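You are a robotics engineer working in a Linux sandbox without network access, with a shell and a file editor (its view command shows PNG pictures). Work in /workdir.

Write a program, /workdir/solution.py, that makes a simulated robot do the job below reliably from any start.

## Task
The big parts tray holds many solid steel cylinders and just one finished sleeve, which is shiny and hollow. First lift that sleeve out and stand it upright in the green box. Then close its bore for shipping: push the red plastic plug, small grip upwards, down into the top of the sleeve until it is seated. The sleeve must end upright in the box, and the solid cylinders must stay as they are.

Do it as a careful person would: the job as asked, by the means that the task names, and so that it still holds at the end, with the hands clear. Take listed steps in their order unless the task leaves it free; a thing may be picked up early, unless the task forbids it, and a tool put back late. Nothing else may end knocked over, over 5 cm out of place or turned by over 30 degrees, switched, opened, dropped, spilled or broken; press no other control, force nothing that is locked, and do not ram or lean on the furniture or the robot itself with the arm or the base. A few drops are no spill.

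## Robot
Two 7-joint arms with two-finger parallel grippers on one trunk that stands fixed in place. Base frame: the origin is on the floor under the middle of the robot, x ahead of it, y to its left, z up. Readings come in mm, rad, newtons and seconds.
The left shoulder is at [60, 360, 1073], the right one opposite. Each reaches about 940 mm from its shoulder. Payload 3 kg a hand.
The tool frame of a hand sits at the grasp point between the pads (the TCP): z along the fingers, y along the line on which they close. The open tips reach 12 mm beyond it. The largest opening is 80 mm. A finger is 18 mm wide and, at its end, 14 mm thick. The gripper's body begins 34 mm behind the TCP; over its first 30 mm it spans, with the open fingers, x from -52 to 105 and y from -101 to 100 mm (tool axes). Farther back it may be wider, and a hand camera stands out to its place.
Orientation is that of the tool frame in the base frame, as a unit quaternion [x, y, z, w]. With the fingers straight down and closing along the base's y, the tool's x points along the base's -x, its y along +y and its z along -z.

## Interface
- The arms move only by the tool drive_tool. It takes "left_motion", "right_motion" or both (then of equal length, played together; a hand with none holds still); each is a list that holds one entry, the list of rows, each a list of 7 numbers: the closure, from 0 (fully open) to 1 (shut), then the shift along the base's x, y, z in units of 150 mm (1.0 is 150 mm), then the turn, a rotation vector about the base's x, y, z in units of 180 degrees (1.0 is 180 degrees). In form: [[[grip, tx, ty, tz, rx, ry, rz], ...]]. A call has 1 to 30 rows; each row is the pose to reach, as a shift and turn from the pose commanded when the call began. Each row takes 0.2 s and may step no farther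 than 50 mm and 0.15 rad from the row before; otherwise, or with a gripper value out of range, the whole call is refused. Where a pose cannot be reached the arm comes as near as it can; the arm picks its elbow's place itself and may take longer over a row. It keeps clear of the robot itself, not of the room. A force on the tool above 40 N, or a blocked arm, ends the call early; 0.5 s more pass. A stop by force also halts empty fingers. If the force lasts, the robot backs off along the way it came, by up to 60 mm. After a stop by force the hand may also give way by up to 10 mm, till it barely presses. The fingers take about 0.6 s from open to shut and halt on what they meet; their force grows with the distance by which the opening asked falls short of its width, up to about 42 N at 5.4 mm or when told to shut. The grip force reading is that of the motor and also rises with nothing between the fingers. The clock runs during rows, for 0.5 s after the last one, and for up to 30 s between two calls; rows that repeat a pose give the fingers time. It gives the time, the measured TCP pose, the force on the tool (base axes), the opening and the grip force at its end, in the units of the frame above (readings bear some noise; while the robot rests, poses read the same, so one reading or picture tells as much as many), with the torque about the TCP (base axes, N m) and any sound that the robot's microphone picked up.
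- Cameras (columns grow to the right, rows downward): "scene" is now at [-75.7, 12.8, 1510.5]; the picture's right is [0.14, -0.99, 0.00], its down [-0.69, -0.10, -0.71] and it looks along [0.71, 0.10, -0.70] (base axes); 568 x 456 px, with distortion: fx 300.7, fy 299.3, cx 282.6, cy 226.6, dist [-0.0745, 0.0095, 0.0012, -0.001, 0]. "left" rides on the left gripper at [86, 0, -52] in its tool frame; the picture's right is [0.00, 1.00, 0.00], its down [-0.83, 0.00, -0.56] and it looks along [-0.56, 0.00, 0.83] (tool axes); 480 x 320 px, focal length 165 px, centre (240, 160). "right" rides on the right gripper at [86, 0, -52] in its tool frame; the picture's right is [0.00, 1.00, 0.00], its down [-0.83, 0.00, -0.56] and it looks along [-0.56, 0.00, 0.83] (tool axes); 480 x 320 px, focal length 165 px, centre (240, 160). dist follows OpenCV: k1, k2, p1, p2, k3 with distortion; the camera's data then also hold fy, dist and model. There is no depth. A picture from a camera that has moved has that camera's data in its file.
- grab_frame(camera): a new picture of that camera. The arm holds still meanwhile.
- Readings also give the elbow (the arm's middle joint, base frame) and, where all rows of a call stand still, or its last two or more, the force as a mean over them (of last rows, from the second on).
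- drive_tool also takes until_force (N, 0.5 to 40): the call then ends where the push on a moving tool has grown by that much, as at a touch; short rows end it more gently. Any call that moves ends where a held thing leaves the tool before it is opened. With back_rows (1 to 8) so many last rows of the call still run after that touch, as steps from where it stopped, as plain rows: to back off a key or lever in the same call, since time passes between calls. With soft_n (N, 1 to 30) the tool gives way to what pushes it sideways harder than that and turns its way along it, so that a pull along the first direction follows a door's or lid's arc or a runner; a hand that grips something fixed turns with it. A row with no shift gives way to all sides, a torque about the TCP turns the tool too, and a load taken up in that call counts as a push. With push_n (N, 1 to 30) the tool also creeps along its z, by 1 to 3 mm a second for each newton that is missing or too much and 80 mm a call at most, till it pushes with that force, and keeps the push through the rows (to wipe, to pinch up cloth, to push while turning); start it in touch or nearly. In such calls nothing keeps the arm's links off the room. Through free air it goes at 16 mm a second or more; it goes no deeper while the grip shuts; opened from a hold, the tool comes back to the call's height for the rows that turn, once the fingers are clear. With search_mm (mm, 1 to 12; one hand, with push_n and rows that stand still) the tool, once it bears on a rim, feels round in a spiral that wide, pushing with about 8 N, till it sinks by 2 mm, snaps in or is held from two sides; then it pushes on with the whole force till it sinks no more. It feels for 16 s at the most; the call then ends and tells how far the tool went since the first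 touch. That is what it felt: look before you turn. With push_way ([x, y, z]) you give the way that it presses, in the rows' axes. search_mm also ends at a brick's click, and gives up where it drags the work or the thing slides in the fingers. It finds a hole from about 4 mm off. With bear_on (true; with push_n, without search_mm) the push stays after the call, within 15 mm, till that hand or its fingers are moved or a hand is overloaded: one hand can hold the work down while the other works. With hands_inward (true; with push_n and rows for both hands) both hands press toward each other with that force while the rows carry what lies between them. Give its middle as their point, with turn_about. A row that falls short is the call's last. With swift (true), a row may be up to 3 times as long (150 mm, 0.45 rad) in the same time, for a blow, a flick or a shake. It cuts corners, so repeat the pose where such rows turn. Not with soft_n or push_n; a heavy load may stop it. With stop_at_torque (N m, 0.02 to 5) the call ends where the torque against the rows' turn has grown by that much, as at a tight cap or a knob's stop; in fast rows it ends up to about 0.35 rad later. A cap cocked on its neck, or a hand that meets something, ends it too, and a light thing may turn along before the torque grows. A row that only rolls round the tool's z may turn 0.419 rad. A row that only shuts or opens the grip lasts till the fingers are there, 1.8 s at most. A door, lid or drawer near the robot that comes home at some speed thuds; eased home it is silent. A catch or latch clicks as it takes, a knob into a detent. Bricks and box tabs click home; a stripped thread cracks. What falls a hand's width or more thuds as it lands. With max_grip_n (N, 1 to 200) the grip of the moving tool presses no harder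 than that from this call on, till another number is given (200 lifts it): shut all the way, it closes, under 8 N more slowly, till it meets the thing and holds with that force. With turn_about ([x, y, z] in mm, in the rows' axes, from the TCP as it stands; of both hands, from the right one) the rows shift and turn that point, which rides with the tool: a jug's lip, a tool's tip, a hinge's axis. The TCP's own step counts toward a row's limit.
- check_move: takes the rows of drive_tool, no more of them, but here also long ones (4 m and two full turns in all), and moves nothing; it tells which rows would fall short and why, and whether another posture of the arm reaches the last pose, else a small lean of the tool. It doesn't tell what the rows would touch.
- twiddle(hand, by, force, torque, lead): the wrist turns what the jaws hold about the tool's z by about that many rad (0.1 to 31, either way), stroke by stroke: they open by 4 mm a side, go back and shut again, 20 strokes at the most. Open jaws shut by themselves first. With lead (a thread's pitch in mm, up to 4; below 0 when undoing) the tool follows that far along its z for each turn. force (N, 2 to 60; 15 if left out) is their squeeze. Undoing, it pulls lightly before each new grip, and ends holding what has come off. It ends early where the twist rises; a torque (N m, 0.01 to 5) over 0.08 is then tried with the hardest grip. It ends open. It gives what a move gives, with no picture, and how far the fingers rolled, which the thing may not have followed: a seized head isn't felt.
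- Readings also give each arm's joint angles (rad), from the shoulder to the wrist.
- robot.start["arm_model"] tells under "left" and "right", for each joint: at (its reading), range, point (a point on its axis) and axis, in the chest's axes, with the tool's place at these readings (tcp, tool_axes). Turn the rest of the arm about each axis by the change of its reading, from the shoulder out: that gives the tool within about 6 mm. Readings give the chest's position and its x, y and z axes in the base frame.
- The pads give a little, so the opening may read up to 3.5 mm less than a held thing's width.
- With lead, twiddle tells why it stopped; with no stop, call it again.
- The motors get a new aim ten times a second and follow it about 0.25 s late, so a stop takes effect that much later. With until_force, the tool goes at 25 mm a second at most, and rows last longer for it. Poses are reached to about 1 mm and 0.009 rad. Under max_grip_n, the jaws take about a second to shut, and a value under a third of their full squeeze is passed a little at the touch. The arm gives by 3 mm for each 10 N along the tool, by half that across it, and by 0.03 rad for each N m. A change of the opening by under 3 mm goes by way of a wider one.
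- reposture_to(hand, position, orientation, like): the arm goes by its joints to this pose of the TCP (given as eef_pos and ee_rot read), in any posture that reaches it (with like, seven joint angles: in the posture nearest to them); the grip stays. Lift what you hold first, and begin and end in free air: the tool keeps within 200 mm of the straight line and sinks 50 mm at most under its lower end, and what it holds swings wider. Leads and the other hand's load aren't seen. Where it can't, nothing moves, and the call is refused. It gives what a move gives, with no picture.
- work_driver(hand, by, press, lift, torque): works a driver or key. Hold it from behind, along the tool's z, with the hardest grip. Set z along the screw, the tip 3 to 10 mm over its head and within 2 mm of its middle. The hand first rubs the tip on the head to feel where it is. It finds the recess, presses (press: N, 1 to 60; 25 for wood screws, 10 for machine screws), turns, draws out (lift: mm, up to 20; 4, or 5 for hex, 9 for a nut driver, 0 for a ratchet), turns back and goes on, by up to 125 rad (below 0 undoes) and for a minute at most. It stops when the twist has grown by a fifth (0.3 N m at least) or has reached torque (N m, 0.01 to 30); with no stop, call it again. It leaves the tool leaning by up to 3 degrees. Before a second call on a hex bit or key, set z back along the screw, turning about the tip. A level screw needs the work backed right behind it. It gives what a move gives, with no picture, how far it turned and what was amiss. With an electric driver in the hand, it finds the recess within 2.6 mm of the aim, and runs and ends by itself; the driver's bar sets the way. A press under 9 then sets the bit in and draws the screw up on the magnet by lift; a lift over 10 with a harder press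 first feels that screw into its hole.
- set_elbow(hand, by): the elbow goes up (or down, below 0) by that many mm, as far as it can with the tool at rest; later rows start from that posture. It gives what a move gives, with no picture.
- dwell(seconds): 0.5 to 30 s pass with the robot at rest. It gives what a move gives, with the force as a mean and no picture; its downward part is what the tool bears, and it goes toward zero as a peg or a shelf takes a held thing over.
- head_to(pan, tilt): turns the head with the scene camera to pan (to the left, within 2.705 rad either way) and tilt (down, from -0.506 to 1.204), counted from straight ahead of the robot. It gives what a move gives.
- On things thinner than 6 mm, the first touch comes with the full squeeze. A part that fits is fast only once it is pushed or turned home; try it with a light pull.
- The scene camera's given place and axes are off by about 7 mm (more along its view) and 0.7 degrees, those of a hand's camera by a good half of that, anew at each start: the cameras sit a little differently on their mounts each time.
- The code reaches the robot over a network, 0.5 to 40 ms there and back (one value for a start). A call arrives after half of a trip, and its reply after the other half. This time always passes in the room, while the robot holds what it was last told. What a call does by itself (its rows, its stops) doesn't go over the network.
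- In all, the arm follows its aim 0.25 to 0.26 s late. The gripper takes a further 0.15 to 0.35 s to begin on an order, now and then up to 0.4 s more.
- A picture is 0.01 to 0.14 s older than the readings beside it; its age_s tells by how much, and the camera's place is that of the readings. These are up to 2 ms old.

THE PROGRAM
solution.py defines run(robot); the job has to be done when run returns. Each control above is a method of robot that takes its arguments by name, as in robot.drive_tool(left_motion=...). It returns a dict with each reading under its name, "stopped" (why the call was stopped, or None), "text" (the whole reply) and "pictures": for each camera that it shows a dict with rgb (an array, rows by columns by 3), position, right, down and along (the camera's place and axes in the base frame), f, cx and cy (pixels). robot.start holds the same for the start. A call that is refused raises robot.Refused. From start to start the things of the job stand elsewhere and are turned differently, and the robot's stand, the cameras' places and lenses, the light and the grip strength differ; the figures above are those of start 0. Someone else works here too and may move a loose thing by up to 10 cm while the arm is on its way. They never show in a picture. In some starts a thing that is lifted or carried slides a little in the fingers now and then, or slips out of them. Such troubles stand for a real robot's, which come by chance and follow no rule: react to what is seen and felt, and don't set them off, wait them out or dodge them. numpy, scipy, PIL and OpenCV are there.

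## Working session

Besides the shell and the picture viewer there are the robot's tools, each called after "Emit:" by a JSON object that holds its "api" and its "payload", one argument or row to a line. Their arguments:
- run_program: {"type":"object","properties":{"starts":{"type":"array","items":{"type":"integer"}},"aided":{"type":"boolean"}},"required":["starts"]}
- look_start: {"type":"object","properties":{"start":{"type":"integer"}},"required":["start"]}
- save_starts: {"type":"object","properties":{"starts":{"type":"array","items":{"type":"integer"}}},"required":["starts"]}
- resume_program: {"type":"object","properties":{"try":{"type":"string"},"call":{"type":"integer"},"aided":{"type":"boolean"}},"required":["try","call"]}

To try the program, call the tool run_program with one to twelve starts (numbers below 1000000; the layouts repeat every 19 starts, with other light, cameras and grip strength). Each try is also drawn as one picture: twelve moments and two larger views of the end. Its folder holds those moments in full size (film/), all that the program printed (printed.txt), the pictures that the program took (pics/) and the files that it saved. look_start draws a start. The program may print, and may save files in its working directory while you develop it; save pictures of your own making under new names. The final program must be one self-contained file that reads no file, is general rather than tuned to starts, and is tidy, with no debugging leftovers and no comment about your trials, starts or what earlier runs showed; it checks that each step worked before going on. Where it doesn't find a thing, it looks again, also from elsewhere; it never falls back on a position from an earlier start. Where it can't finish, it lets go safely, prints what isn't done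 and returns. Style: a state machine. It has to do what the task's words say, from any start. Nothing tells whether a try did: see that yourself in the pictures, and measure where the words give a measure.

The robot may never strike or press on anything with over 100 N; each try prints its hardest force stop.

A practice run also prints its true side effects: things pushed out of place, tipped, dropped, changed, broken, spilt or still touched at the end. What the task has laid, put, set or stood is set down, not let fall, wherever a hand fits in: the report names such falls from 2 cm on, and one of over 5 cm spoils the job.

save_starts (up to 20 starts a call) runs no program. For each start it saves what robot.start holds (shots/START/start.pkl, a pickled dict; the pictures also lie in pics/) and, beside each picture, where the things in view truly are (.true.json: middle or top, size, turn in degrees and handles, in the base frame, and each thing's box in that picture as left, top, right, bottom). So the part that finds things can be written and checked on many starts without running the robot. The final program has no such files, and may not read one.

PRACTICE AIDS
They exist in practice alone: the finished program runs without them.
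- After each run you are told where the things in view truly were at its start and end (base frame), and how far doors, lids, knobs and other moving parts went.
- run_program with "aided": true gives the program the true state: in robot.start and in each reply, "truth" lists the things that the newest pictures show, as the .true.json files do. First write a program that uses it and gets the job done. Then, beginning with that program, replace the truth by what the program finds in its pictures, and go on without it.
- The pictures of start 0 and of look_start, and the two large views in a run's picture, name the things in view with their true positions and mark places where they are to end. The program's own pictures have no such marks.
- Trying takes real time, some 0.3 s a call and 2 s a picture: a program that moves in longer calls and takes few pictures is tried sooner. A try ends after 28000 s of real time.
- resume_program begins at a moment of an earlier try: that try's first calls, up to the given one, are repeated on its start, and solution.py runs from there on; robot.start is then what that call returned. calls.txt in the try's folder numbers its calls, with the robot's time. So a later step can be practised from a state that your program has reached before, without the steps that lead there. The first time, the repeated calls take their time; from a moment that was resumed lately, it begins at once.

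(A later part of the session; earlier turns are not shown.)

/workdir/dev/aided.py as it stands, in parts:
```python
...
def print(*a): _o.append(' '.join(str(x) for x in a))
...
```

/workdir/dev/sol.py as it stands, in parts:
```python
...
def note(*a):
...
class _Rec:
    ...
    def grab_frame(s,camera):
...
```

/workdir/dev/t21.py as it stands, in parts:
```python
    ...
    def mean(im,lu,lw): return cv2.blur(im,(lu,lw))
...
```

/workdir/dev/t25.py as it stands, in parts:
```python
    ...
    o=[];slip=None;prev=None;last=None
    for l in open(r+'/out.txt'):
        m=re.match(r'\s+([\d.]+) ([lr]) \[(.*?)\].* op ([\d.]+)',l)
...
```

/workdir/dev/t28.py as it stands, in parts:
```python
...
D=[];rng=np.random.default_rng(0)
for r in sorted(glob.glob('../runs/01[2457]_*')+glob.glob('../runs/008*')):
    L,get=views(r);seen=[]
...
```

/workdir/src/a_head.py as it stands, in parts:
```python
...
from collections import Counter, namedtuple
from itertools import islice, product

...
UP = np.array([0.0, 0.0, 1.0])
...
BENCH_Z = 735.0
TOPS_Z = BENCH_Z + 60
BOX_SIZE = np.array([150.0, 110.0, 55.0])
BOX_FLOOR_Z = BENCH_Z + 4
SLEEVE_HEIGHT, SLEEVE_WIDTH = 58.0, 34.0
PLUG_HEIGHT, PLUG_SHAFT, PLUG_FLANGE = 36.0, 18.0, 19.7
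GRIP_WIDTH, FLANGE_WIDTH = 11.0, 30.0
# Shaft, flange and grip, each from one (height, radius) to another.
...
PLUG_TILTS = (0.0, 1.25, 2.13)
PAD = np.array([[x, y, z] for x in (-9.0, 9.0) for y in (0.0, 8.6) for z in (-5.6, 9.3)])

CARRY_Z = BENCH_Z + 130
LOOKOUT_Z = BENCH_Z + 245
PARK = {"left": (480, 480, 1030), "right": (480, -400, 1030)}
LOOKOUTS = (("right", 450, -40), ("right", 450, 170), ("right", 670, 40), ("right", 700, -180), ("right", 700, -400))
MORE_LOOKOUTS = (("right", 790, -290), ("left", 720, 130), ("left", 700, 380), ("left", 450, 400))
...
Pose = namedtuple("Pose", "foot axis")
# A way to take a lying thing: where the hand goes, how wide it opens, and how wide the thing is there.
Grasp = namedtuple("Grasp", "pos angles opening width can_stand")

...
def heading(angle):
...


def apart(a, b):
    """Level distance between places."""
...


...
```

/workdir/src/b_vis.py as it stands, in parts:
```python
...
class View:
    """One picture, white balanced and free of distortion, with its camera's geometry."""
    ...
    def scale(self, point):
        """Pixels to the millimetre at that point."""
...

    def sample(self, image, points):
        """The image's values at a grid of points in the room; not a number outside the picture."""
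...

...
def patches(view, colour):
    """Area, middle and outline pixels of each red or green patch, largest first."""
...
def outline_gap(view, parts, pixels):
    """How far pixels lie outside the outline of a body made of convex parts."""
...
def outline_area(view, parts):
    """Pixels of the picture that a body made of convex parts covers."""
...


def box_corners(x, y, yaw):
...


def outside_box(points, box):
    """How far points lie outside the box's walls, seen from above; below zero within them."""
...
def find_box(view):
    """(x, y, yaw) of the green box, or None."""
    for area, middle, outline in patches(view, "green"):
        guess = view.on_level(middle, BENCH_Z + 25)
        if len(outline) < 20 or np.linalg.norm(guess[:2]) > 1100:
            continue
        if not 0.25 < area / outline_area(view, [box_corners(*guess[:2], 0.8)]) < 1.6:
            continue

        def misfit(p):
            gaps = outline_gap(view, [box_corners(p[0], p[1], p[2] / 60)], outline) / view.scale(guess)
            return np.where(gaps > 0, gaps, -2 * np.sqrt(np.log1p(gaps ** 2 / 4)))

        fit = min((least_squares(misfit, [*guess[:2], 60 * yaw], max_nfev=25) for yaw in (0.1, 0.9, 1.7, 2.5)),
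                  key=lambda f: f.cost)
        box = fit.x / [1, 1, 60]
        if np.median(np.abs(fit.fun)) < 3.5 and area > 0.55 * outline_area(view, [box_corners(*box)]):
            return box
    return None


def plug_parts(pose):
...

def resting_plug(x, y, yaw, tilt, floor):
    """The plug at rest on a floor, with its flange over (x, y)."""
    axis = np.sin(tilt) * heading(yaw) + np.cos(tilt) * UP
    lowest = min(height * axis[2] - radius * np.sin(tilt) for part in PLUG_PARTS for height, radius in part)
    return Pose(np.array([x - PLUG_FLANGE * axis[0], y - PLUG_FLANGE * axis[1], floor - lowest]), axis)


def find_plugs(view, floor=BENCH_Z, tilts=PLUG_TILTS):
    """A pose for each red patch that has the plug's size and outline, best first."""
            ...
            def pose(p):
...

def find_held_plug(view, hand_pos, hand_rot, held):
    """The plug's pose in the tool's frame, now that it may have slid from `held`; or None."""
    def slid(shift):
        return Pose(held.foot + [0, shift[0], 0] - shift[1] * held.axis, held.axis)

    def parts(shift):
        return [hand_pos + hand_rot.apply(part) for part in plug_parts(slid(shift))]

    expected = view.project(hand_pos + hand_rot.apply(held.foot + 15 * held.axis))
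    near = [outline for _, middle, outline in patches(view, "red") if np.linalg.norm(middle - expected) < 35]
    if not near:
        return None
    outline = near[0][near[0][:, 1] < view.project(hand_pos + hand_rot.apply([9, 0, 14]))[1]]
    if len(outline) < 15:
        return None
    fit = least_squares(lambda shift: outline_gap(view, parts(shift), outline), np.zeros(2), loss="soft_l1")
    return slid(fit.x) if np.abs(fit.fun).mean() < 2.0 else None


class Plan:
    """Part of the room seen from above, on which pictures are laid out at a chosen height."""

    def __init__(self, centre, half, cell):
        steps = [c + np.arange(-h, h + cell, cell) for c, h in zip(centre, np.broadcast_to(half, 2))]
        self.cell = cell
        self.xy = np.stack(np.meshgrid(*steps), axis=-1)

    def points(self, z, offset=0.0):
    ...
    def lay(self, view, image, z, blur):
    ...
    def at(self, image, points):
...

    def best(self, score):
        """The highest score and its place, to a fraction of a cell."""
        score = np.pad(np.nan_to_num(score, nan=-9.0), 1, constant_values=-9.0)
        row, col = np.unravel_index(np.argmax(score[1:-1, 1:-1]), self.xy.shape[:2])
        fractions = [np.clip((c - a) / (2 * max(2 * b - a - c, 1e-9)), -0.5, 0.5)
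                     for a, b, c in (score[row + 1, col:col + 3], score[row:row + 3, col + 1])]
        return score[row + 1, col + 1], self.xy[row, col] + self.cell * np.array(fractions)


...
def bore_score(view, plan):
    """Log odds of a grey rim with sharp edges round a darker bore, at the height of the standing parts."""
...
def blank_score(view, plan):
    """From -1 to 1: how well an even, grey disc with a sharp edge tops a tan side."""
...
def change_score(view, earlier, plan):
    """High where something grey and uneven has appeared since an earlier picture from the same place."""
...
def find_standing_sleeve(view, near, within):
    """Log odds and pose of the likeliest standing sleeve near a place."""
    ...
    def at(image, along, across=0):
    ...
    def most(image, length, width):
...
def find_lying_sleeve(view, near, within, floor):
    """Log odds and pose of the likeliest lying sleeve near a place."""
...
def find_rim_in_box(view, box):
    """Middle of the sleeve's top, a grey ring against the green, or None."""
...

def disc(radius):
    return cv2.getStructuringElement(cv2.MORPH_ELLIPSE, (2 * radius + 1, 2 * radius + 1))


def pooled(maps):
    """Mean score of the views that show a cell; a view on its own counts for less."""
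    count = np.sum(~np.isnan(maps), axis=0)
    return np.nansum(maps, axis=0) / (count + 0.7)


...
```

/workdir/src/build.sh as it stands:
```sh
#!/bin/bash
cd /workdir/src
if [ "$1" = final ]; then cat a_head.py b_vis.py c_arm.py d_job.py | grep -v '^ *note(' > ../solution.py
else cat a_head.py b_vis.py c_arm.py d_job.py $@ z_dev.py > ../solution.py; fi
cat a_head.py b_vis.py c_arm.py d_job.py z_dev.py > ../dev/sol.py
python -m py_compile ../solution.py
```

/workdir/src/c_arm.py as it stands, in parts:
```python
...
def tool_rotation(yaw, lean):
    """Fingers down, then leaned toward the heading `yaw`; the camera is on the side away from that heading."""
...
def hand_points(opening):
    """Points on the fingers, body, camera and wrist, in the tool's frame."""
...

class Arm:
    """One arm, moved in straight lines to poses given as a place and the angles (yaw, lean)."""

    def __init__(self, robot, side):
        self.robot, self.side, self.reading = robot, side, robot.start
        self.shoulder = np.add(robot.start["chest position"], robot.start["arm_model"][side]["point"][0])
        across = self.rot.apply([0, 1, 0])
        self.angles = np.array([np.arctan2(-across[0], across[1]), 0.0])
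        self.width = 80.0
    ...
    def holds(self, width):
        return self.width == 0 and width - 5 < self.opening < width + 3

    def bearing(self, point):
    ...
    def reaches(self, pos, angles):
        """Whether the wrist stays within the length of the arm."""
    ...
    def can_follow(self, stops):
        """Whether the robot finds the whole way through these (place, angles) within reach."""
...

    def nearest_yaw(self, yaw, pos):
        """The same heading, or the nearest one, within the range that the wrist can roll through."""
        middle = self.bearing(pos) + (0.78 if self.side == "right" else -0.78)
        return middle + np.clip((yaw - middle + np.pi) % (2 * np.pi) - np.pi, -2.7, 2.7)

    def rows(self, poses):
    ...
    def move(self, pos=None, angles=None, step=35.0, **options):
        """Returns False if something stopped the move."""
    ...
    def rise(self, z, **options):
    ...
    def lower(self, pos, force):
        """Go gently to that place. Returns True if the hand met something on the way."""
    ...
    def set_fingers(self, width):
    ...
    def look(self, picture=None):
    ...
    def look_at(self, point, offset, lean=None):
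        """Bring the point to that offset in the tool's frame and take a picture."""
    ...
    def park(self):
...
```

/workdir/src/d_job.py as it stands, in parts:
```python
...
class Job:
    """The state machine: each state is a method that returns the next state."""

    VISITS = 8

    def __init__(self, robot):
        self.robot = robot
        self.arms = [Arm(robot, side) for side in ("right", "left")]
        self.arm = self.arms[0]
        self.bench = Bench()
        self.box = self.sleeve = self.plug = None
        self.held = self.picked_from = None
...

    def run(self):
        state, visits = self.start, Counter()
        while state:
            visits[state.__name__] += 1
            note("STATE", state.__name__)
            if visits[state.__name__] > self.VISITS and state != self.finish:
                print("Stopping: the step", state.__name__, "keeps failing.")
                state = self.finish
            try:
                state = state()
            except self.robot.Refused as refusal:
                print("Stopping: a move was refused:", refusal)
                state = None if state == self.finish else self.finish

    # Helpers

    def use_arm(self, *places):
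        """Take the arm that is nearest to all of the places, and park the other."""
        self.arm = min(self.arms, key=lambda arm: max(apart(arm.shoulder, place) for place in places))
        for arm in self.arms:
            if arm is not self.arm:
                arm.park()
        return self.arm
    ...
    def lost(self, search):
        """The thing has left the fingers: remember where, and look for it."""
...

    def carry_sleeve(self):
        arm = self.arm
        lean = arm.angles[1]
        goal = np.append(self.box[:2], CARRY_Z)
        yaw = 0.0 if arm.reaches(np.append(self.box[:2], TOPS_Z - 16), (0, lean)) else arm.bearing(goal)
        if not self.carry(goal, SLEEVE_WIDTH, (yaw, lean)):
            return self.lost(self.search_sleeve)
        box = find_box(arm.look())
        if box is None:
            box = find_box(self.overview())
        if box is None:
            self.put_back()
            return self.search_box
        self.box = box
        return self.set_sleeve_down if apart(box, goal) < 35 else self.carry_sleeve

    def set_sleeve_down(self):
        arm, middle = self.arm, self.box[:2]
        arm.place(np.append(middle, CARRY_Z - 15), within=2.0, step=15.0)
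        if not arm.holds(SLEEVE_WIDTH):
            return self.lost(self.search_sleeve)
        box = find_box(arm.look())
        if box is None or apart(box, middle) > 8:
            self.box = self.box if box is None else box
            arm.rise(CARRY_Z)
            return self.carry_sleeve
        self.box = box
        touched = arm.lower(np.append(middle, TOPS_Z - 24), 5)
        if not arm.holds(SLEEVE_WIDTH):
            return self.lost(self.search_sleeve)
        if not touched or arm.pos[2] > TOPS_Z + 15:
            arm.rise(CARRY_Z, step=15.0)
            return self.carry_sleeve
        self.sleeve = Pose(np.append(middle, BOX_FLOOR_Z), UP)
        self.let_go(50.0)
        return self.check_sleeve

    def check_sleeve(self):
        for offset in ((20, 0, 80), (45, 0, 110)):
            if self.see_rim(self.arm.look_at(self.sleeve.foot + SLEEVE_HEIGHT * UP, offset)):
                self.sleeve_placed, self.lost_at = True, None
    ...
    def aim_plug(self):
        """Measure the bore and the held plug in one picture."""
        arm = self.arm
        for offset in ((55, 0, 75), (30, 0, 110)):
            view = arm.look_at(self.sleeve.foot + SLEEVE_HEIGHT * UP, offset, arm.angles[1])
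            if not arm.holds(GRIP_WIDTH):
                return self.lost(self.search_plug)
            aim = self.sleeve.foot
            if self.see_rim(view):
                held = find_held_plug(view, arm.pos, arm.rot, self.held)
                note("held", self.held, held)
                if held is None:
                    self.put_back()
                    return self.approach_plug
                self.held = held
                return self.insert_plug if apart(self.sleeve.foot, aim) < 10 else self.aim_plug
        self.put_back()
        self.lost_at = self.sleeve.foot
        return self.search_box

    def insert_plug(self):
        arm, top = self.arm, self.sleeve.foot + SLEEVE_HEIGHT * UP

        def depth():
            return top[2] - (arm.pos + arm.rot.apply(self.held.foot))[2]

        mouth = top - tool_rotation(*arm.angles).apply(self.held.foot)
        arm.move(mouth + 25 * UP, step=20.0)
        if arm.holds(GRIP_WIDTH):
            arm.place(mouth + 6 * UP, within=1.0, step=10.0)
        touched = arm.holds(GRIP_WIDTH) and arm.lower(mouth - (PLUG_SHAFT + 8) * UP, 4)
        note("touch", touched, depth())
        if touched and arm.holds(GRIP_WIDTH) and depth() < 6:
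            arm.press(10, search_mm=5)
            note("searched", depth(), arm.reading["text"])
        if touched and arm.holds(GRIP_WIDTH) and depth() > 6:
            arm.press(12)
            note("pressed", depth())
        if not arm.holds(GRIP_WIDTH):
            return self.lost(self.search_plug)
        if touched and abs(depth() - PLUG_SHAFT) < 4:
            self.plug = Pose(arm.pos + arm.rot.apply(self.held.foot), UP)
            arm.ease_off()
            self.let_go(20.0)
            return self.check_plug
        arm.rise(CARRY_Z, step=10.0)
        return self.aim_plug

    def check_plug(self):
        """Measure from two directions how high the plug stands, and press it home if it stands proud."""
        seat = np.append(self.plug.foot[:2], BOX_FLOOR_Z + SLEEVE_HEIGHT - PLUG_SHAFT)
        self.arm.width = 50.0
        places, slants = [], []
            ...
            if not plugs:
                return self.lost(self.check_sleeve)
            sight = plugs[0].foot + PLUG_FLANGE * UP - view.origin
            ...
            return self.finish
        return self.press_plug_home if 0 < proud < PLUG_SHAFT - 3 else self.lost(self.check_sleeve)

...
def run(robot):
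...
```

View /tmp/a.png

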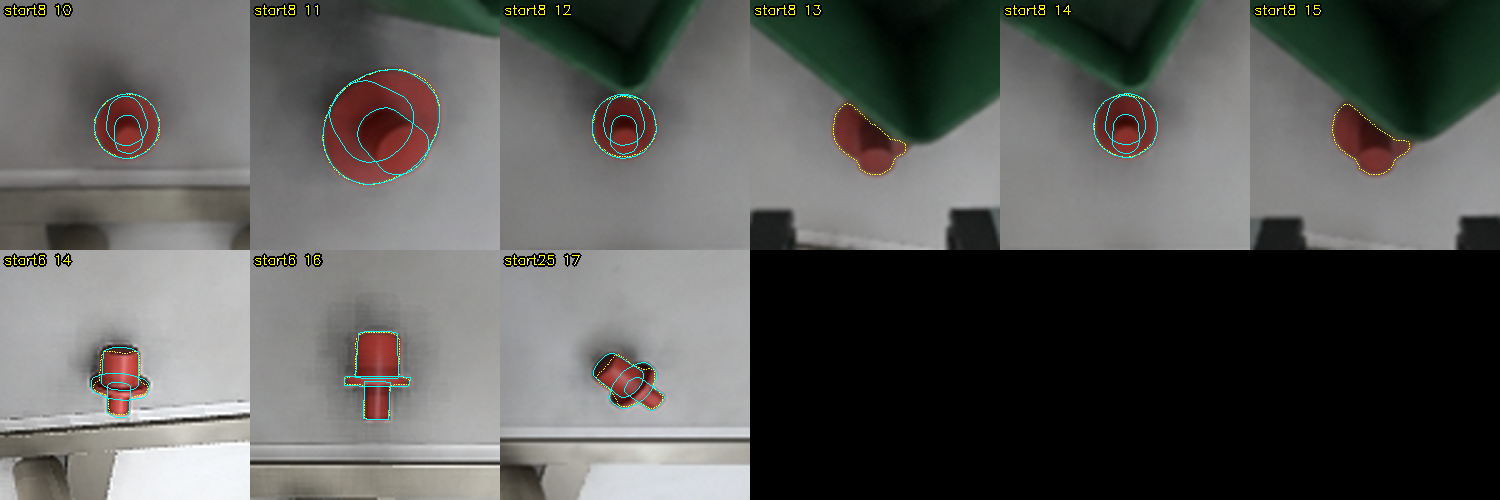

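```bash
cd /workdir/src; cp d_job.py /tmp/d_job_old.py; python - <<'E'
s=open('a_head.py').read()
s=s.replace("from itertools import islice, product","from itertools import islice, product")
s=s.replace('''PAD = np''','''# Where a lying thing can be held: distance from its foot, turn of the hand from square across it, width there.
SLEEVE_HOLDS = [(along, turn, SLEEVE_WIDTH) for along in (45, 29, 15) for turn in (0, np.pi)]
SLEEVE_HOLDS += [(29, turn, SLEEVE_HEIGHT) for turn in (-np.pi / 2, np.pi / 2)]
PLUG_HOLDS = [(along, turn, width) for along, width in ((34, GRIP_WIDTH), (20, FLANGE_WIDTH)) for turn in (0, np.pi)]
PLUG_HOLDS += [(18, turn, PLUG_HEIGHT + 3) for turn in (-np.pi / 2, np.pi / 2)]
PAD = np''')
s=s.replace("GRIP_WIDTH, FLANGE_WIDTH = 11.0, 30.0","GRIP_WIDTH, FLANGE_WIDTH = 11.5, 30.0")
s=s.replace("CARRY_Z = BENCH_Z + 130","CARRY_Z = BENCH_Z + 125")
s=s.replace('''# A way to take a lying thing: where the hand goes, how wide it opens, and how wide the thing is there.
Grasp = namedtuple("Grasp", "pos angles opening width can_stand")''','''# A way to take a thing: the hand's pose and opening, the thing's width and its pose in the tool's frame, and the
# lean of the hand that would stand it upright, if there is one.
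Grasp = namedtuple("Grasp", "pos angles opening width held standing_lean")''')
open('a_head.py','w').write(s)

s=open('b_vis.py').read()
a=s.index('def pooled(maps):')
s=s[:a]+'''class Pool:
    """The mean of maps from several views, in which steep views count most."""

    def __init__(self, plan, unseen, power=2):
        self.plan, self.power = plan, power
        self.weight = np.full(plan.xy.shape[:2], 0.015, np.float32)
        self.mean = np.full_like(self.weight, unseen)

    def add(self, view, values):
        slope = apart(self.plan.xy, view.origin) / (view.origin[2] - TOPS_Z)
        weight = np.isfinite(values) / (1 + slope ** 2) ** self.power
        self.weight += weight
        self.mean += weight / self.weight * np.nan_to_num(values - self.mean)


class Bench:
    """What the hand cameras have shown of the bench: where it bears, and where solid cylinders stand."""

    def __init__(self):
        self.plan = Plan((640, 0), (420, 680), 2.5)
        self.discs, self.shade = Pool(self.plan, -1), Pool(self.plan, -1, power=3)
        self.blanks = np.empty((0, 2))

    def add(self, view):
        shade = self.plan.lay(view, view.log_rgb.max(axis=2), BENCH_Z, 2.0)
        self.shade.add(view, shade - np.nanpercentile(shade, 80))
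        self.discs.add(view, blank_score(view, self.plan))
        self.blanks = self.plan.peaks(self.discs.mean, 0.15, 22)

    def void(self, spread):
        """From 0 to 1: how much of the square round each cell is the dark drop beside the bench, or unseen."""
        dark = cv2.morphologyEx((self.shade.mean < -0.45).astype(np.float32), cv2.MORPH_OPEN, disc(12))
        return cv2.blur(dark, (int(spread / self.plan.cell) + 1,) * 2)

    def level_spots(self):
        """Places where the bench is bright and plain all round, so that a thing can be set down."""
        darkest = cv2.erode(self.shade.mean, disc(12))
        plain = (darkest > -0.4) & (cv2.dilate(self.shade.mean, disc(12)) - darkest < 0.2)
        return self.plan.xy[::8, ::8][plain[::8, ::8]]


'''
s=s.replace('''def disc(radius):
    return cv2.getStructuringElement(cv2.MORPH_ELLIPSE, (2 * radius + 1, 2 * radius + 1))


''','')
s=s.replace('''class Plan:''','''def disc(radius):
    return cv2.getStructuringElement(cv2.MORPH_ELLIPSE, (2 * radius + 1, 2 * radius + 1))


class Plan:''')
s=s.replace('''    def best(self, score):''','''    def peaks(self, score, least, spacing):
        """The places at which the score peaks above that value, highest first."""
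        found = (score > least) & (score == cv2.dilate(score, disc(round(spacing / self.cell))))
        return self.xy[found][np.argsort(-score[found])]

    def best(self, score):''')
s=s.replace('''        if np.median(np.abs(fit.fun)) < 3.5 and area''','''        shown = np.isfinite(view.sample(view.rgb[..., 0], box_corners(*box)[None, 1::2])).mean()
        if shown > 0.7 and np.median(np.abs(fit.fun)) < 3.5 and area''')
s=s.replace('''def find_held_plug(''','''def plug_is_at(view, pose):
    """Whether red fills much of the plug's outline at that pose and stays within it; a part may be hidden."""
    parts = plug_parts(pose)
    return any(area > 0.25 * outline_area(view, parts) and len(outline) > 8
               and np.percentile(outline_gap(view, parts, outline), 90) < 3 * view.scale(pose.foot)
               for area, _, outline in patches(view, "red"))


def find_held_plug(''')
s=s.replace('''        if shown > 0.7 and np.median(np.abs(fit.fun)) < 3.5 and area > 0.55 * outline_area(view, [box_corners(*box)]):''','''        filled = area / outline_area(view, [box_corners(*box)])
        if shown > 0.7 and filled > 0.55 and np.median(np.abs(fit.fun)) < 3.5:''')
open('b_vis.py','w').write(s)

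s=open('c_arm.py').read()
s=s.replace("width - 5 < self.opening < width + 3","width - 5 < self.opening < width + 1.5")
s=s.replace('''class Arm:''','''def hand_at(pos, angles, opening):
    return pos + tool_rotation(*angles).apply(hand_points(opening))


def standing_lean(held, parts, opening):
    """The lean that stands the held thing on its foot, near enough, with the hand above the bench; or None."""
    leans = np.arange(-1.22, 0.75, 0.03)
    ups = np.array([-np.sin(leans), 0 * leans, -np.cos(leans)])
    free = (hand_points(opening) @ ups).min(axis=0) > (np.vstack(parts(held)) @ ups).min(axis=0) + 4
    upright = free * (held.axis @ ups)
    return leans[upright.argmax()] if upright.max() > 0.95 else None


class Arm:''')
s=s.replace('''    def nearest_yaw(self, yaw, pos):
        """The same heading, or the nearest one, within the range that the wrist can roll through."""
        middle = self.bearing(pos) + (0.78 if self.side == "right" else -0.78)
        return middle + np.clip((yaw - middle + np.pi) % (2 * np.pi) - np.pi, -2.7, 2.7)
''','''    def yaws(self, pos):
        """Headings over the range that the wrist can roll through at that place."""
        return self.bearing(pos) + (0.78 if self.side == "right" else -0.78) + np.linspace(-2.7, 2.7, 13)

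    def nearest_yaw(self, yaw, pos):
        """The same heading within that range, or the nearest one."""
        low, middle, high = self.yaws(pos)[::6]
        return np.clip(middle + (yaw - middle + np.pi) % (2 * np.pi) - np.pi, low, high)
''')
open('c_arm.py','w').write(s)

s=open('d_job.py').read()
a=s.index('    VISITS = 8');b=s.index('    def run(self):')
s=s[:a]+'''    VISITS = 30

    def __init__(self, robot):
        self.robot = robot
        self.arms = [Arm(robot, side) for side in ("right", "left")]
        self.arm = self.arms[0]
        self.bench, self.first_views = Bench(), {}
        self.box = self.sleeve = self.plug = None
        self.held = self.picked_from = None
        self.leads, self.ruled_out, self.failed_grasps = [], [], []
        self.sleeve_placed = self.plug_seated = False

'''+s[b:]
a=s.index('    # Helpers');b=s.index('    def carry_sleeve(self):')
s=s[:a]+'''    # Looking

    def use_arm(self, *places):
        """Take the arm that is nearest to all of the places, and park the other."""
        self.arm = min(self.arms, key=lambda arm: max(apart(arm.shoulder, place) for place in places))
        for arm in self.arms:
            if arm is not self.arm:
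                arm.park()
        return self.arm

    def overview(self):
        return View(self.robot.grab_frame(camera="scene")["pictures"]["scene"])

    def view_from(self, lookout):
        arm = self.use_arm(PARK[lookout[0]])
        arm.rise(CARRY_Z)
        arm.width = 80.0
        return arm.look_at(np.append(lookout[1:], BENCH_Z), (0, 0, LOOKOUT_Z - BENCH_Z))

    def views(self):
        """Pictures of the bench from one place after another."""
        yield self.overview()
        yield from map(self.view_from, LOOKOUTS + MORE_LOOKOUTS)

    def floor_at(self, place):
        return BOX_FLOOR_Z if outside_box(place, self.box) < 0 else BENCH_Z

    def worth_a_look(self, place):
        reach = min(apart(arm.shoulder, place) for arm in self.arms)
        return reach < 900 and all(apart(place, other) > 25 for other in [*self.ruled_out, *self.bench.blanks])

    def see_box(self, view):
        box = find_box(view)
        if box is not None:
            self.box = box
        return box is not None

    def see_sleeve(self, view, near):
        """Update the sleeve's pose if the picture shows it, standing or lying, round that place."""
        odds, sleeve = max(find_standing_sleeve(view, near, 115),
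                           find_lying_sleeve(view, near, 100, self.floor_at(near)), key=lambda found: found[0])
        seen = odds > 0 and all(apart(middle_of(sleeve), blank) > 25 for blank in self.bench.blanks)
        if seen:
            self.sleeve = sleeve
        return seen

    def see_rim(self, view):
        self.see_box(view)
        rim = find_rim_in_box(view, self.box)
        if rim is not None:
            self.sleeve = Pose(rim - SLEEVE_HEIGHT * UP, UP)
        return rim is not None

    def see_plug(self, view, within):
        """Update the plug's pose if the picture shows it near the place where it was."""
        plugs = [plug for plug in find_plugs(view, self.floor_at(self.plug.foot))
                 if apart(plug.foot, self.plug.foot) < within]
        if plugs:
            self.plug = plugs[0]
        note("plug", plugs)
        return bool(plugs)

    # Planning

    def clearance(self, points):
        """Least distance from the points to the solid cylinders, the box's walls and the part not being handled."""
        posts = [(*blank, 18.0, TOPS_Z + 2) for blank in self.bench.blanks]
        if self.sleeve_placed:
            posts.append((*self.sleeve.foot[:2], 18.0, self.sleeve.foot[2] + SLEEVE_HEIGHT))
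        elif self.plug:
            posts.append((*self.plug.foot[:2], 18.0, BENCH_Z + PLUG_HEIGHT))
        posts = np.reshape(posts, (-1, 1, 4))
        gaps = np.maximum(apart(points, posts) - posts[..., 2], points[:, 2] - posts[..., 3])
        walls = np.maximum(np.abs(outside_box(points, self.box) + 1.5) - 1.5, points[:, 2] - BENCH_Z - BOX_SIZE[2])
        return gaps.min(initial=walls.min())

    def doubt(self, pos, angles):
        """A penalty for each grasp of the same kind that has failed."""
        return sum(10 for p, a in self.failed_grasps if apart(p, pos) < 12 and np.allclose(a, angles, atol=0.2))

    def plan_upright_grasp(self, pos, opening):
        """Angles with which the hand clears its neighbours there and also reaches the box; or None."""
        arm, goal = self.arm, np.append(self.box[:2], pos[2])
        options = []
        for angles in product(np.linspace(-1.5, 1.5, 13), np.arange(0, 0.4, 0.07)):
            if arm.reaches(pos, angles) and arm.reaches(goal, (arm.bearing(goal), angles[1])):
                room = self.clearance(hand_at(pos, angles, opening))
                merit = min(room, 12) + 2 * min(room, 2) - 2 * abs(angles[0]) - 25 * angles[1]
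                options.append((merit - self.doubt(pos, angles), angles))
        return max(options)[1] if options else None

    def grasps(self, pose, parts, holds):
        """Ways to take the thing, best first: roomy, deep, and fit to stand it upright."""
        arm, options = self.arm, []
        for along, turn, width in holds:
            hold = pose.foot + along * pose.axis
            square = np.arctan2(-pose.axis[1], -pose.axis[0]) + turn
            yaw = arm.nearest_yaw(square, hold)
            askew = np.linalg.norm(heading(yaw) - heading(square))
            for lean, shallow, slack in product(np.arange(-0.72, 0.6, 0.18), (-2, 1, 4, 8), (10, 20)):
                rot, opening = tool_rotation(square, lean), min(width + slack + 20 * askew, 80.0)
                pos = hold - shallow * rot.apply(UP)
                hand = hand_at(pos, (yaw, lean), opening)
                if askew > 0.4 or hand[:, 2].min() < self.floor_at(hold) + 1 or not arm.reaches(pos, (yaw, lean)):
                    continue
                held = Pose(rot.inv().apply(pose.foot - pos), rot.inv().apply(pose.axis))
                stand, room = standing_lean(held, parts, opening), self.clearance(hand)
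                merit = min(room, 6) + 5 * min(room, 1) - 0.6 * shallow + slack / 5 - 8 * askew - 5 * abs(lean - 0.2)
                if stand is not None:
                    merit += 20 - 80 * (1 - tool_rotation(0, stand).apply(held.axis)[2])
                options.append((merit - self.doubt(pos, (yaw, lean)),
                                Grasp(pos, (yaw, lean), opening, width, held, stand)))
        return [grasp for _, grasp in sorted(options, key=lambda option: -option[0])]

    def set_down_poses(self, grasp, parts):
        """Hand poses, handiest first, that stand the thing on a clear spot or else lay it well in the open."""
        arm, stands = self.arm, grasp.standing_lean is not None
        lean = grasp.standing_lean if stands else grasp.angles[1]
        spots = self.bench.level_spots()
        costs = (apart(spots, grasp.pos) + 2 * np.maximum(apart(spots, arm.shoulder) - 660, 0)
                 + 600 * self.bench.plan.at(self.bench.void(200), spots))
        tried = []
        for spot in spots[np.argsort(costs)]:
            if outside_box(spot, self.box) < 0 or any(apart(spot, other) < 45 for other in tried):
                continue
            if self.clearance(np.array([[*spot, BENCH_Z]])) < (50 if stands else 85):
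                continue
            tried.append(spot)

            def awkwardness(yaw):
                outward = tool_rotation(yaw, lean).apply(grasp.held.axis) @ heading(arm.bearing(spot))
                return abs(yaw - grasp.angles[0]) + (0 if stands else 8 * max(outward, -0.3))

            poses = []
            for yaw in sorted(arm.yaws(spot), key=awkwardness):
                rot = tool_rotation(yaw, lean)
                lowest = rot.apply(np.vstack(parts(grasp.held)))[:, 2].min()
                pos = np.append(spot - rot.apply(grasp.held.foot + 15 * grasp.held.axis)[:2], BENCH_Z - lowest)
                if arm.reaches(pos, (yaw, lean)) and self.clearance(hand_at(pos, (yaw, lean), grasp.width + 16)) > 10:
                    poses.append((pos, (yaw, lean)))
            yield from poses[:6:2]

    def plan_shift(self, pose, parts, holds):
        """A grasp, and a hand pose at which to set the thing down, that the arm can go through; or None."""
        tried = []
        for grasp in self.grasps(pose, parts, holds):
            if len(tried) == 6 or any(np.allclose(grasp.angles, angles, atol=0.3) for angles in tried):
                continue
            tried.append(grasp.angles)
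            over = np.append(grasp.pos[:2], CARRY_Z)
            if not self.arm.can_follow([(over, grasp.angles), (grasp.pos, grasp.angles)]):
                continue
            for pos, angles in islice(self.set_down_poses(grasp, parts), 15):
                above = np.append(pos[:2], CARRY_Z)
                if self.arm.can_follow([(over, grasp.angles), (above, (angles[0], grasp.angles[1])), (pos, angles)]):
                    return grasp, pos, angles
        return None

    def travel_height(self, grasp, parts, pos, angles):
        """Just above the bench if the straight way to that pose is clear; else above all that stands there."""
        points = np.vstack([hand_points(grasp.width), *parts(grasp.held)])
        start, turned = np.append(grasp.pos[:2], grasp.angles), np.array([*pos[:2], angles[0], grasp.angles[1]])
        way = np.vstack([np.linspace(start, turned, 25), np.linspace(turned, np.append(pos[:2], angles), 8)])
        swept = np.vstack([tool_rotation(*knot[2:]).apply(points) + [*knot[:2], 0] for knot in way])
        z = BENCH_Z + 20 - swept[:, 2].min()
        borne = self.bench.plan.at(self.bench.void(60), way).max() < 0.1
        return z if borne and self.clearance(swept + z * UP) > 12 else CARRY_Z

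    # Handling

    def carry(self, goal, width, angles):
        """Take the held thing there, if need be by a detour that has the bench under it. False if it was lost."""
        arm, void = self.arm, self.bench.void(60)

        def risk(via):
            total = 0.0
            for a, b in ((arm.pos[:2], via), (via, goal[:2])):
                way = np.linspace(a, b, 30)
                over_blanks = (apart(way[:, None], self.bench.blanks) < 45).any(axis=1)
                total += apart(a, b) * np.mean(1 + 12 * self.bench.plan.at(void, way) + 3 * over_blanks)
            return total

        middle = (arm.pos[:2] + goal[:2]) / 2
        vias = [via for via in Plan(middle, 200, 25).xy.reshape(-1, 2)
                if goal[2] == CARRY_Z and arm.reaches(np.append(via, CARRY_Z), (arm.bearing(via), arm.angles[1]))]
        via = min(vias + [middle], key=risk)
        if arm.holds(width) and risk(via) < 0.9 * risk(middle):
            share = apart(arm.pos, via) / (apart(arm.pos, via) + apart(via, goal))
            arm.move(np.append(via, goal[2]), arm.angles + share * (angles - arm.angles), step=25.0)
        if arm.holds(width):
            arm.move(goal, angles, step=25.0)
        return arm.holds(width)

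    def close_on(self, pos, angles, width):
        """Shut the fingers if the hand has come down far enough. Returns whether they hold the thing."""
        arm, opening = self.arm, self.arm.width
        if np.linalg.norm(arm.pos - pos) < 8:
            arm.set_fingers(0.0)
        if arm.holds(width):
            self.picked_from, self.ruled_out, self.failed_grasps = (arm.pos, arm.angles), [], []
            return True
        self.failed_grasps.append((pos, angles))
        self.let_go(opening)
        return False

    def let_go(self, width):
        self.arm.set_fingers(width)
        self.picked_from = None
        self.arm.rise(CARRY_Z, step=20.0)

    def put_back(self):
        """Set the held thing down where it was taken from."""
        arm, (pos, angles) = self.arm, self.picked_from
        arm.rise(CARRY_Z, step=15.0)
        arm.place([*pos[:2], CARRY_Z], angles, within=2.0, step=25.0)
        arm.lower(pos - 6 * UP, 3)
        self.let_go(min(arm.opening + 18, 80.0))

    def shift(self, parts, grasp, pos, angles):
        """Take the thing and set it down at that pose of the hand. Returns where to look for it then."""
        arm, z = self.arm, self.travel_height(grasp, parts, pos, angles)
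        note("shift", grasp.pos, np.degrees(grasp.angles), grasp.opening, grasp.width, "to", pos, np.degrees(angles), z)
        arm.width = grasp.opening
        arm.move(np.append(grasp.pos[:2], CARRY_Z), grasp.angles)
        arm.place(grasp.pos + 60 * UP, within=1.5, step=20.0)
        arm.lower(grasp.pos, 4)
        if not self.close_on(grasp.pos, grasp.angles, grasp.width):
            return grasp.pos
        arm.rise(z, step=15.0)
        above = np.append(pos[:2], z)
        if self.carry(above, grasp.width, (angles[0], grasp.angles[1])) and arm.place(above, angles, within=3.0):
            touched = arm.lower(pos - 14 * UP, 4)
            note("touchdown", touched, arm.pos - pos)
            if touched and arm.holds(grasp.width) and arm.pos[2] < pos[2] + 12:
                released = arm.pos + arm.rot.apply(grasp.held.foot + 15 * grasp.held.axis)
                arm.set_fingers(min(grasp.width + 16, 80.0))
                arm.move(arm.pos - 15 * arm.rot.apply(UP), step=8.0)
                self.let_go(arm.width)
                return released
        if arm.holds(grasp.width):
            self.put_back()
        else:
            self.let_go(50.0)
        return arm.pos

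    def sleeve_lost(self, near):
        self.let_go(50.0)
        self.sleeve_placed, self.leads = False, [near]
        return self.approach_sleeve

    def plug_lost(self):
        self.plug = Pose(np.append(self.arm.pos[:2], BENCH_Z), UP)
        self.let_go(40.0)
        return self.approach_plug

    # States

    def start(self):
        for arm in self.arms:
            self.bench.add(arm.look(self.robot.start["pictures"][arm.side]))
        self.arms[1].park()
        return self.search_box

    def search_box(self):
        if any(self.see_box(view) for view in self.views()):
            return self.search_sleeve
        print("The green box was not found.")
        return self.finish

    def search_sleeve(self):
        """Survey the bench for a standing sleeve, and for anything that was not there at the first survey."""
        plan = self.bench.plan
        bores, changes = Pool(plan, 0), Pool(plan, 0)
        for count, lookout in enumerate(LOOKOUTS + MORE_LOOKOUTS, 1):
            view = self.view_from(lookout)
            self.bench.add(view)
            if lookout is LOOKOUTS[1]:
                self.see_box(view)
                self.plug = next(iter(find_plugs(view)), None)
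            bores.add(view, np.clip(bore_score(view, plan) / 10, -0.1, 1))
            changes.add(view, change_score(view, self.first_views.setdefault(lookout, view), plan))
            score = np.maximum(bores.mean, changes.mean - 0.1)
            self.leads = [place for place in plan.peaks(score, 0.12, 50) if self.worth_a_look(place)]
            note("survey", count, plan.at(score, np.reshape(self.leads, (-1, 2))), np.array(self.leads).tolist())
            if self.leads and count >= len(LOOKOUTS):
                return self.approach_sleeve
        print("The sleeve was not found.")
        return self.finish

    def approach_sleeve(self):
        """Look at the next lead from close above, until the sleeve is where the hand has gone to."""
        if not self.leads:
            return self.search_sleeve
        lead = place = self.leads.pop(0)
        arm = self.use_arm(place, self.box)
        if apart(arm.shoulder, place) > 850:
            arm = self.use_arm(place)
        arm.width = 56.0
        offsets = [(45, 0, 85), (70, 20, 100)]
        for _ in range(5):
            view = arm.look_at(np.append(place[:2], TOPS_Z), offsets[0])
            self.see_box(view)
            if self.see_sleeve(view, place):
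                if apart(middle_of(self.sleeve), place) < 15:
                    return self.grasp_sleeve if self.sleeve.axis[2] > 0.9 else self.shift_sleeve
                place = middle_of(self.sleeve)
            elif offsets.pop(0) and not offsets:
                break
        self.ruled_out.append(lead)
        return self.approach_sleeve

    def grasp_sleeve(self):
        arm, top = self.arm, self.sleeve.foot + SLEEVE_HEIGHT * UP
        pos = top - 18 * UP
        angles = self.plan_upright_grasp(pos, arm.width)
        if angles is None:
            return self.shift_sleeve
        self.leads = [top]
        arm.place(top + 25 * UP, angles, within=2.0, step=20.0)
        if find_standing_sleeve(arm.look(), top, 9)[0] < -3:
            arm.rise(CARRY_Z)
            return self.approach_sleeve
        arm.lower(pos, 5)
        if not self.close_on(pos, angles, SLEEVE_WIDTH):
            return self.approach_sleeve
        arm.rise(CARRY_Z, step=15.0)
        return self.carry_sleeve if arm.holds(SLEEVE_WIDTH) else self.sleeve_lost(arm.pos)

    def shift_sleeve(self):
        """Stand the sleeve on a handy spot; where it lies too cramped for that, first lay it in the open."""
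        upright = [(SLEEVE_HEIGHT - 16, turn, SLEEVE_WIDTH) for turn in np.arange(0, 6.2, 0.4)]
        for arm in sorted(self.arms, key=lambda arm: apart(arm.shoulder, self.sleeve.foot)):
            self.use_arm(arm.shoulder)
            plan = self.plan_shift(self.sleeve, sleeve_parts, upright if self.sleeve.axis[2] > 0.9 else SLEEVE_HOLDS)
            if plan:
                self.leads = [self.shift(sleeve_parts, *plan)]
                return self.approach_sleeve
        print("The sleeve is out of reach.")
        return self.finish

'''+s[b:]
a=s.index('    def carry_sleeve(self):');b=s.index('    def insert_plug(self):')
s=s[:a]+'''    def carry_sleeve(self):
        arm = self.arm
        lean = arm.angles[1]
        goal = np.append(self.box[:2], CARRY_Z)
        yaw = 0.0 if arm.reaches(np.append(self.box[:2], TOPS_Z - 16), (0, lean)) else arm.bearing(goal)
        if not self.carry(goal, SLEEVE_WIDTH, (yaw, lean)):
            return self.sleeve_lost(arm.pos)
        if self.see_box(arm.look()) or self.see_box(self.overview()):
            return self.set_sleeve_down if apart(self.box, goal) < 8 else self.carry_sleeve
        self.put_back()
        return self.search_box

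    def set_sleeve_down(self):
        arm, middle = self.arm, self.box[:2]
        touched = arm.lower(np.append(middle, TOPS_Z - 26), 5)
        if not arm.holds(SLEEVE_WIDTH):
            return self.sleeve_lost(middle)
        if not touched or arm.pos[2] > TOPS_Z + 15:
            arm.rise(CARRY_Z, step=15.0)
            return self.carry_sleeve
        self.sleeve = Pose(np.append(middle, BOX_FLOOR_Z), UP)
        self.let_go(50.0)
        return self.check_sleeve

    def check_sleeve(self):
        for offset in ((20, 0, 80), (45, 0, 110)):
            if self.see_rim(self.arm.look_at(self.sleeve.foot + SLEEVE_HEIGHT * UP, offset)):
                self.sleeve_placed = True
                return self.search_plug
        return self.sleeve_lost(self.sleeve.foot)

    def search_plug(self):
        for arm in self.arms:
            arm.park()
        for view in self.views():
            for plug in find_plugs(view):
                if self.worth_a_look(plug.foot):
                    self.plug = plug
                    return self.approach_plug
        print("The plug was not found.")
        return self.finish

    def approach_plug(self):
        """Look from close above, until the plug is where the hand has gone to."""
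        lead = self.plug.foot
        arm = self.use_arm(lead, self.box)
        arm.width = 40.0
        offsets = [(50, 0, 110), (95, 20, 110), (10, -30, 110)]
        for _ in range(6):
            aim = self.plug.foot
            view = arm.look_at(np.append(aim[:2], BENCH_Z + PLUG_HEIGHT), offsets[0])
            self.see_box(view)
            if self.see_plug(view, 160):
                if apart(self.plug.foot, aim) < 25 and self.floor_at(self.plug.foot) == self.floor_at(aim):
                    return self.grasp_plug if self.plug.axis[2] > 0.9 else self.shift_plug
            elif offsets.pop(0) and not offsets:
                break
        self.ruled_out.append(lead)
        return self.search_plug

    def grasp_plug(self):
        arm, aim = self.arm, self.plug.foot
        arm.width = 32.0
        angles = self.plan_upright_grasp(aim + PLUG_HEIGHT * UP, arm.width)
        if angles is None:
            return self.shift_plug
        pos = aim + (PLUG_HEIGHT + 0.5 + 9 * np.sin(angles[1])) * UP
        arm.move(pos + 35 * UP, angles, step=20.0)
        if not plug_is_at(arm.look(), self.plug):
            arm.rise(CARRY_Z)
            return self.approach_plug
        if not arm.lower(pos + 2 * UP, 4):
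            arm.place(pos)
        if not self.close_on(pos, angles, GRIP_WIDTH):
            return self.approach_plug
        self.held = Pose(arm.rot.inv().apply(aim - arm.pos) * [1, 0, 1], arm.rot.inv().apply(UP))
        arm.rise(CARRY_Z, step=15.0)
        return self.aim_plug if arm.holds(GRIP_WIDTH) else self.plug_lost()

    def shift_plug(self):
        """Stand the plug on a handy spot; where it lies too cramped for that, first lay it in the open."""
        upright = [(PLUG_HEIGHT + 2, turn, GRIP_WIDTH) for turn in np.arange(0, 6.2, 0.4)]
        for arm in sorted(self.arms, key=lambda arm: apart(arm.shoulder, self.plug.foot)):
            self.use_arm(arm.shoulder)
            plan = self.plan_shift(self.plug, plug_parts, upright if self.plug.axis[2] > 0.9 else PLUG_HOLDS)
            if plan:
                self.plug = Pose(self.shift(plug_parts, *plan), UP)
                return self.approach_plug
        print("The plug is out of reach.")
        return self.finish

    def aim_plug(self):
        """Measure the bore and the held plug in one picture."""
        arm = self.arm
        for offset in ((55, 0, 75), (30, 0, 110)):
            view = arm.look_at(self.sleeve.foot + SLEEVE_HEIGHT * UP, offset, arm.angles[1])
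            if not arm.holds(GRIP_WIDTH):
                return self.plug_lost()
            aim = self.sleeve.foot
            if self.see_rim(view):
                held = find_held_plug(view, arm.pos, arm.rot, self.held)
                note("held", self.held, held)
                if held is None:
                    self.put_back()
                    return self.approach_plug
                self.held = held
                return self.insert_plug if apart(self.sleeve.foot, aim) < 10 else self.aim_plug
        self.put_back()
        return self.check_sleeve

'''+s[b:]
s=s.replace('''            return self.lost(self.search_plug)
        if touched and abs''','''            return self.plug_lost()
        if touched and abs''')
s=s.replace("return self.lost(self.check_sleeve)","return self.check_sleeve").replace("else self.lost(self.check_sleeve)","else self.check_sleeve")
open('d_job.py','w').write(s)
s=open('b_vis.py').read()
s=s.replace('''def resting_plug(''','''def middle_of(sleeve):
    return sleeve.foot + SLEEVE_HEIGHT / 2 * sleeve.axis


def resting_plug(''')
open('b_vis.py','w').write(s)
E
grep -n "lost(" d_job.py | head -20; ./build.sh; cd ../dev; python - <<'E'
from lib import *
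import glob
for r in sorted(glob.glob('../runs/012*')+glob.glob('../runs/008*')):
    for l in open(r+'/out.txt'):
        if l.startswith(('final','held')): print(r[8:],l.strip().replace('array','').replace('Pose','')[:150])
E
```

```text
277:    def sleeve_lost(self, near):
282:    def plug_lost(self):
358:        return self.carry_sleeve if arm.holds(SLEEVE_WIDTH) else self.sleeve_lost(arm.pos)
378:            return self.sleeve_lost(arm.pos)
388:            return self.sleeve_lost(middle)
401:        return self.sleeve_lost(self.sleeve.foot)
449:        return self.aim_plug if arm.holds(GRIP_WIDTH) else self.plug_lost()
469:                return self.plug_lost()
501:            return self.plug_lost()
008_start2 held (foot=([-0.18, -0.  , 36.6 ]), axis=([ 0.,  0., -1.])) (foot=([-0.18,  0.48, 37.23]), axis=([ 0.,  0., -1.]))
008_start2 final [([  1.27,  -0.76, -18.  ])]
008_start4 held (foot=([ 0.23, -0.  , 36.2 ]), axis=([ 0.,  0., -1.])) (foot=([ 0.23,  0.37, 35.61]), axis=([ 0.,  0., -1.]))
008_start4 final [([ -0.49,   7.46, -18.  ])]
012_start16 held (foot=([ 0.04,  0.  , 36.  ]), axis=([ 0.,  0., -1.])) (foot=([ 0.04,  0.21, 35.62]), axis=([ 0.,  0., -1.]))
012_start16 final 2.29 [([462.93,  21.29, 779.  ]), ([461.59,  21.83, 779.  ])]
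012_start19 held (foot=([-0.31,  0.  , 36.7 ]), axis=([ 0.,  0., -1.])) (foot=([-0.31, -0.21, 36.23]), axis=([ 0.,  0., -1.]))
012_start19 final 2.10 [([530.54,  47.07, 779.  ]), ([529.3 ,  47.93, 779.  ])]
012_start20 held (foot=([-0.48, -0.  , 36.1 ]), axis=([ 0., -0., -1.])) (foot=([-0.48, -0.16, 36.59]), axis=([ 0., -0., -1.]))
012_start20 final 2.24 [([595.76, -43.78, 779.  ]), ([594.46, -44.26, 779.  ])]
012_start28 held (foot=([ 0.26,  0.  , 36.3 ]), axis=([ 0.,  0., -1.])) (foot=([ 0.26,  0.07, 36.63]), axis=([ 0.,  0., -1.]))
012_start28 final 3.19 [([516.57,  88.79, 779.  ]), ([514.69,  88.19, 779.  ])]
012_start7 held (foot=([-0.13,  0.  , 36.9 ]), axis=([-0.,  0., -1.])) (foot=([-0.13, -0.28, 37.04]), axis=([-0.,  0., -1.]))
012_start7 final 1.83 [([564.69, 142.71, 779.  ]), ([563.66, 142.7 , 779.  ])]
```

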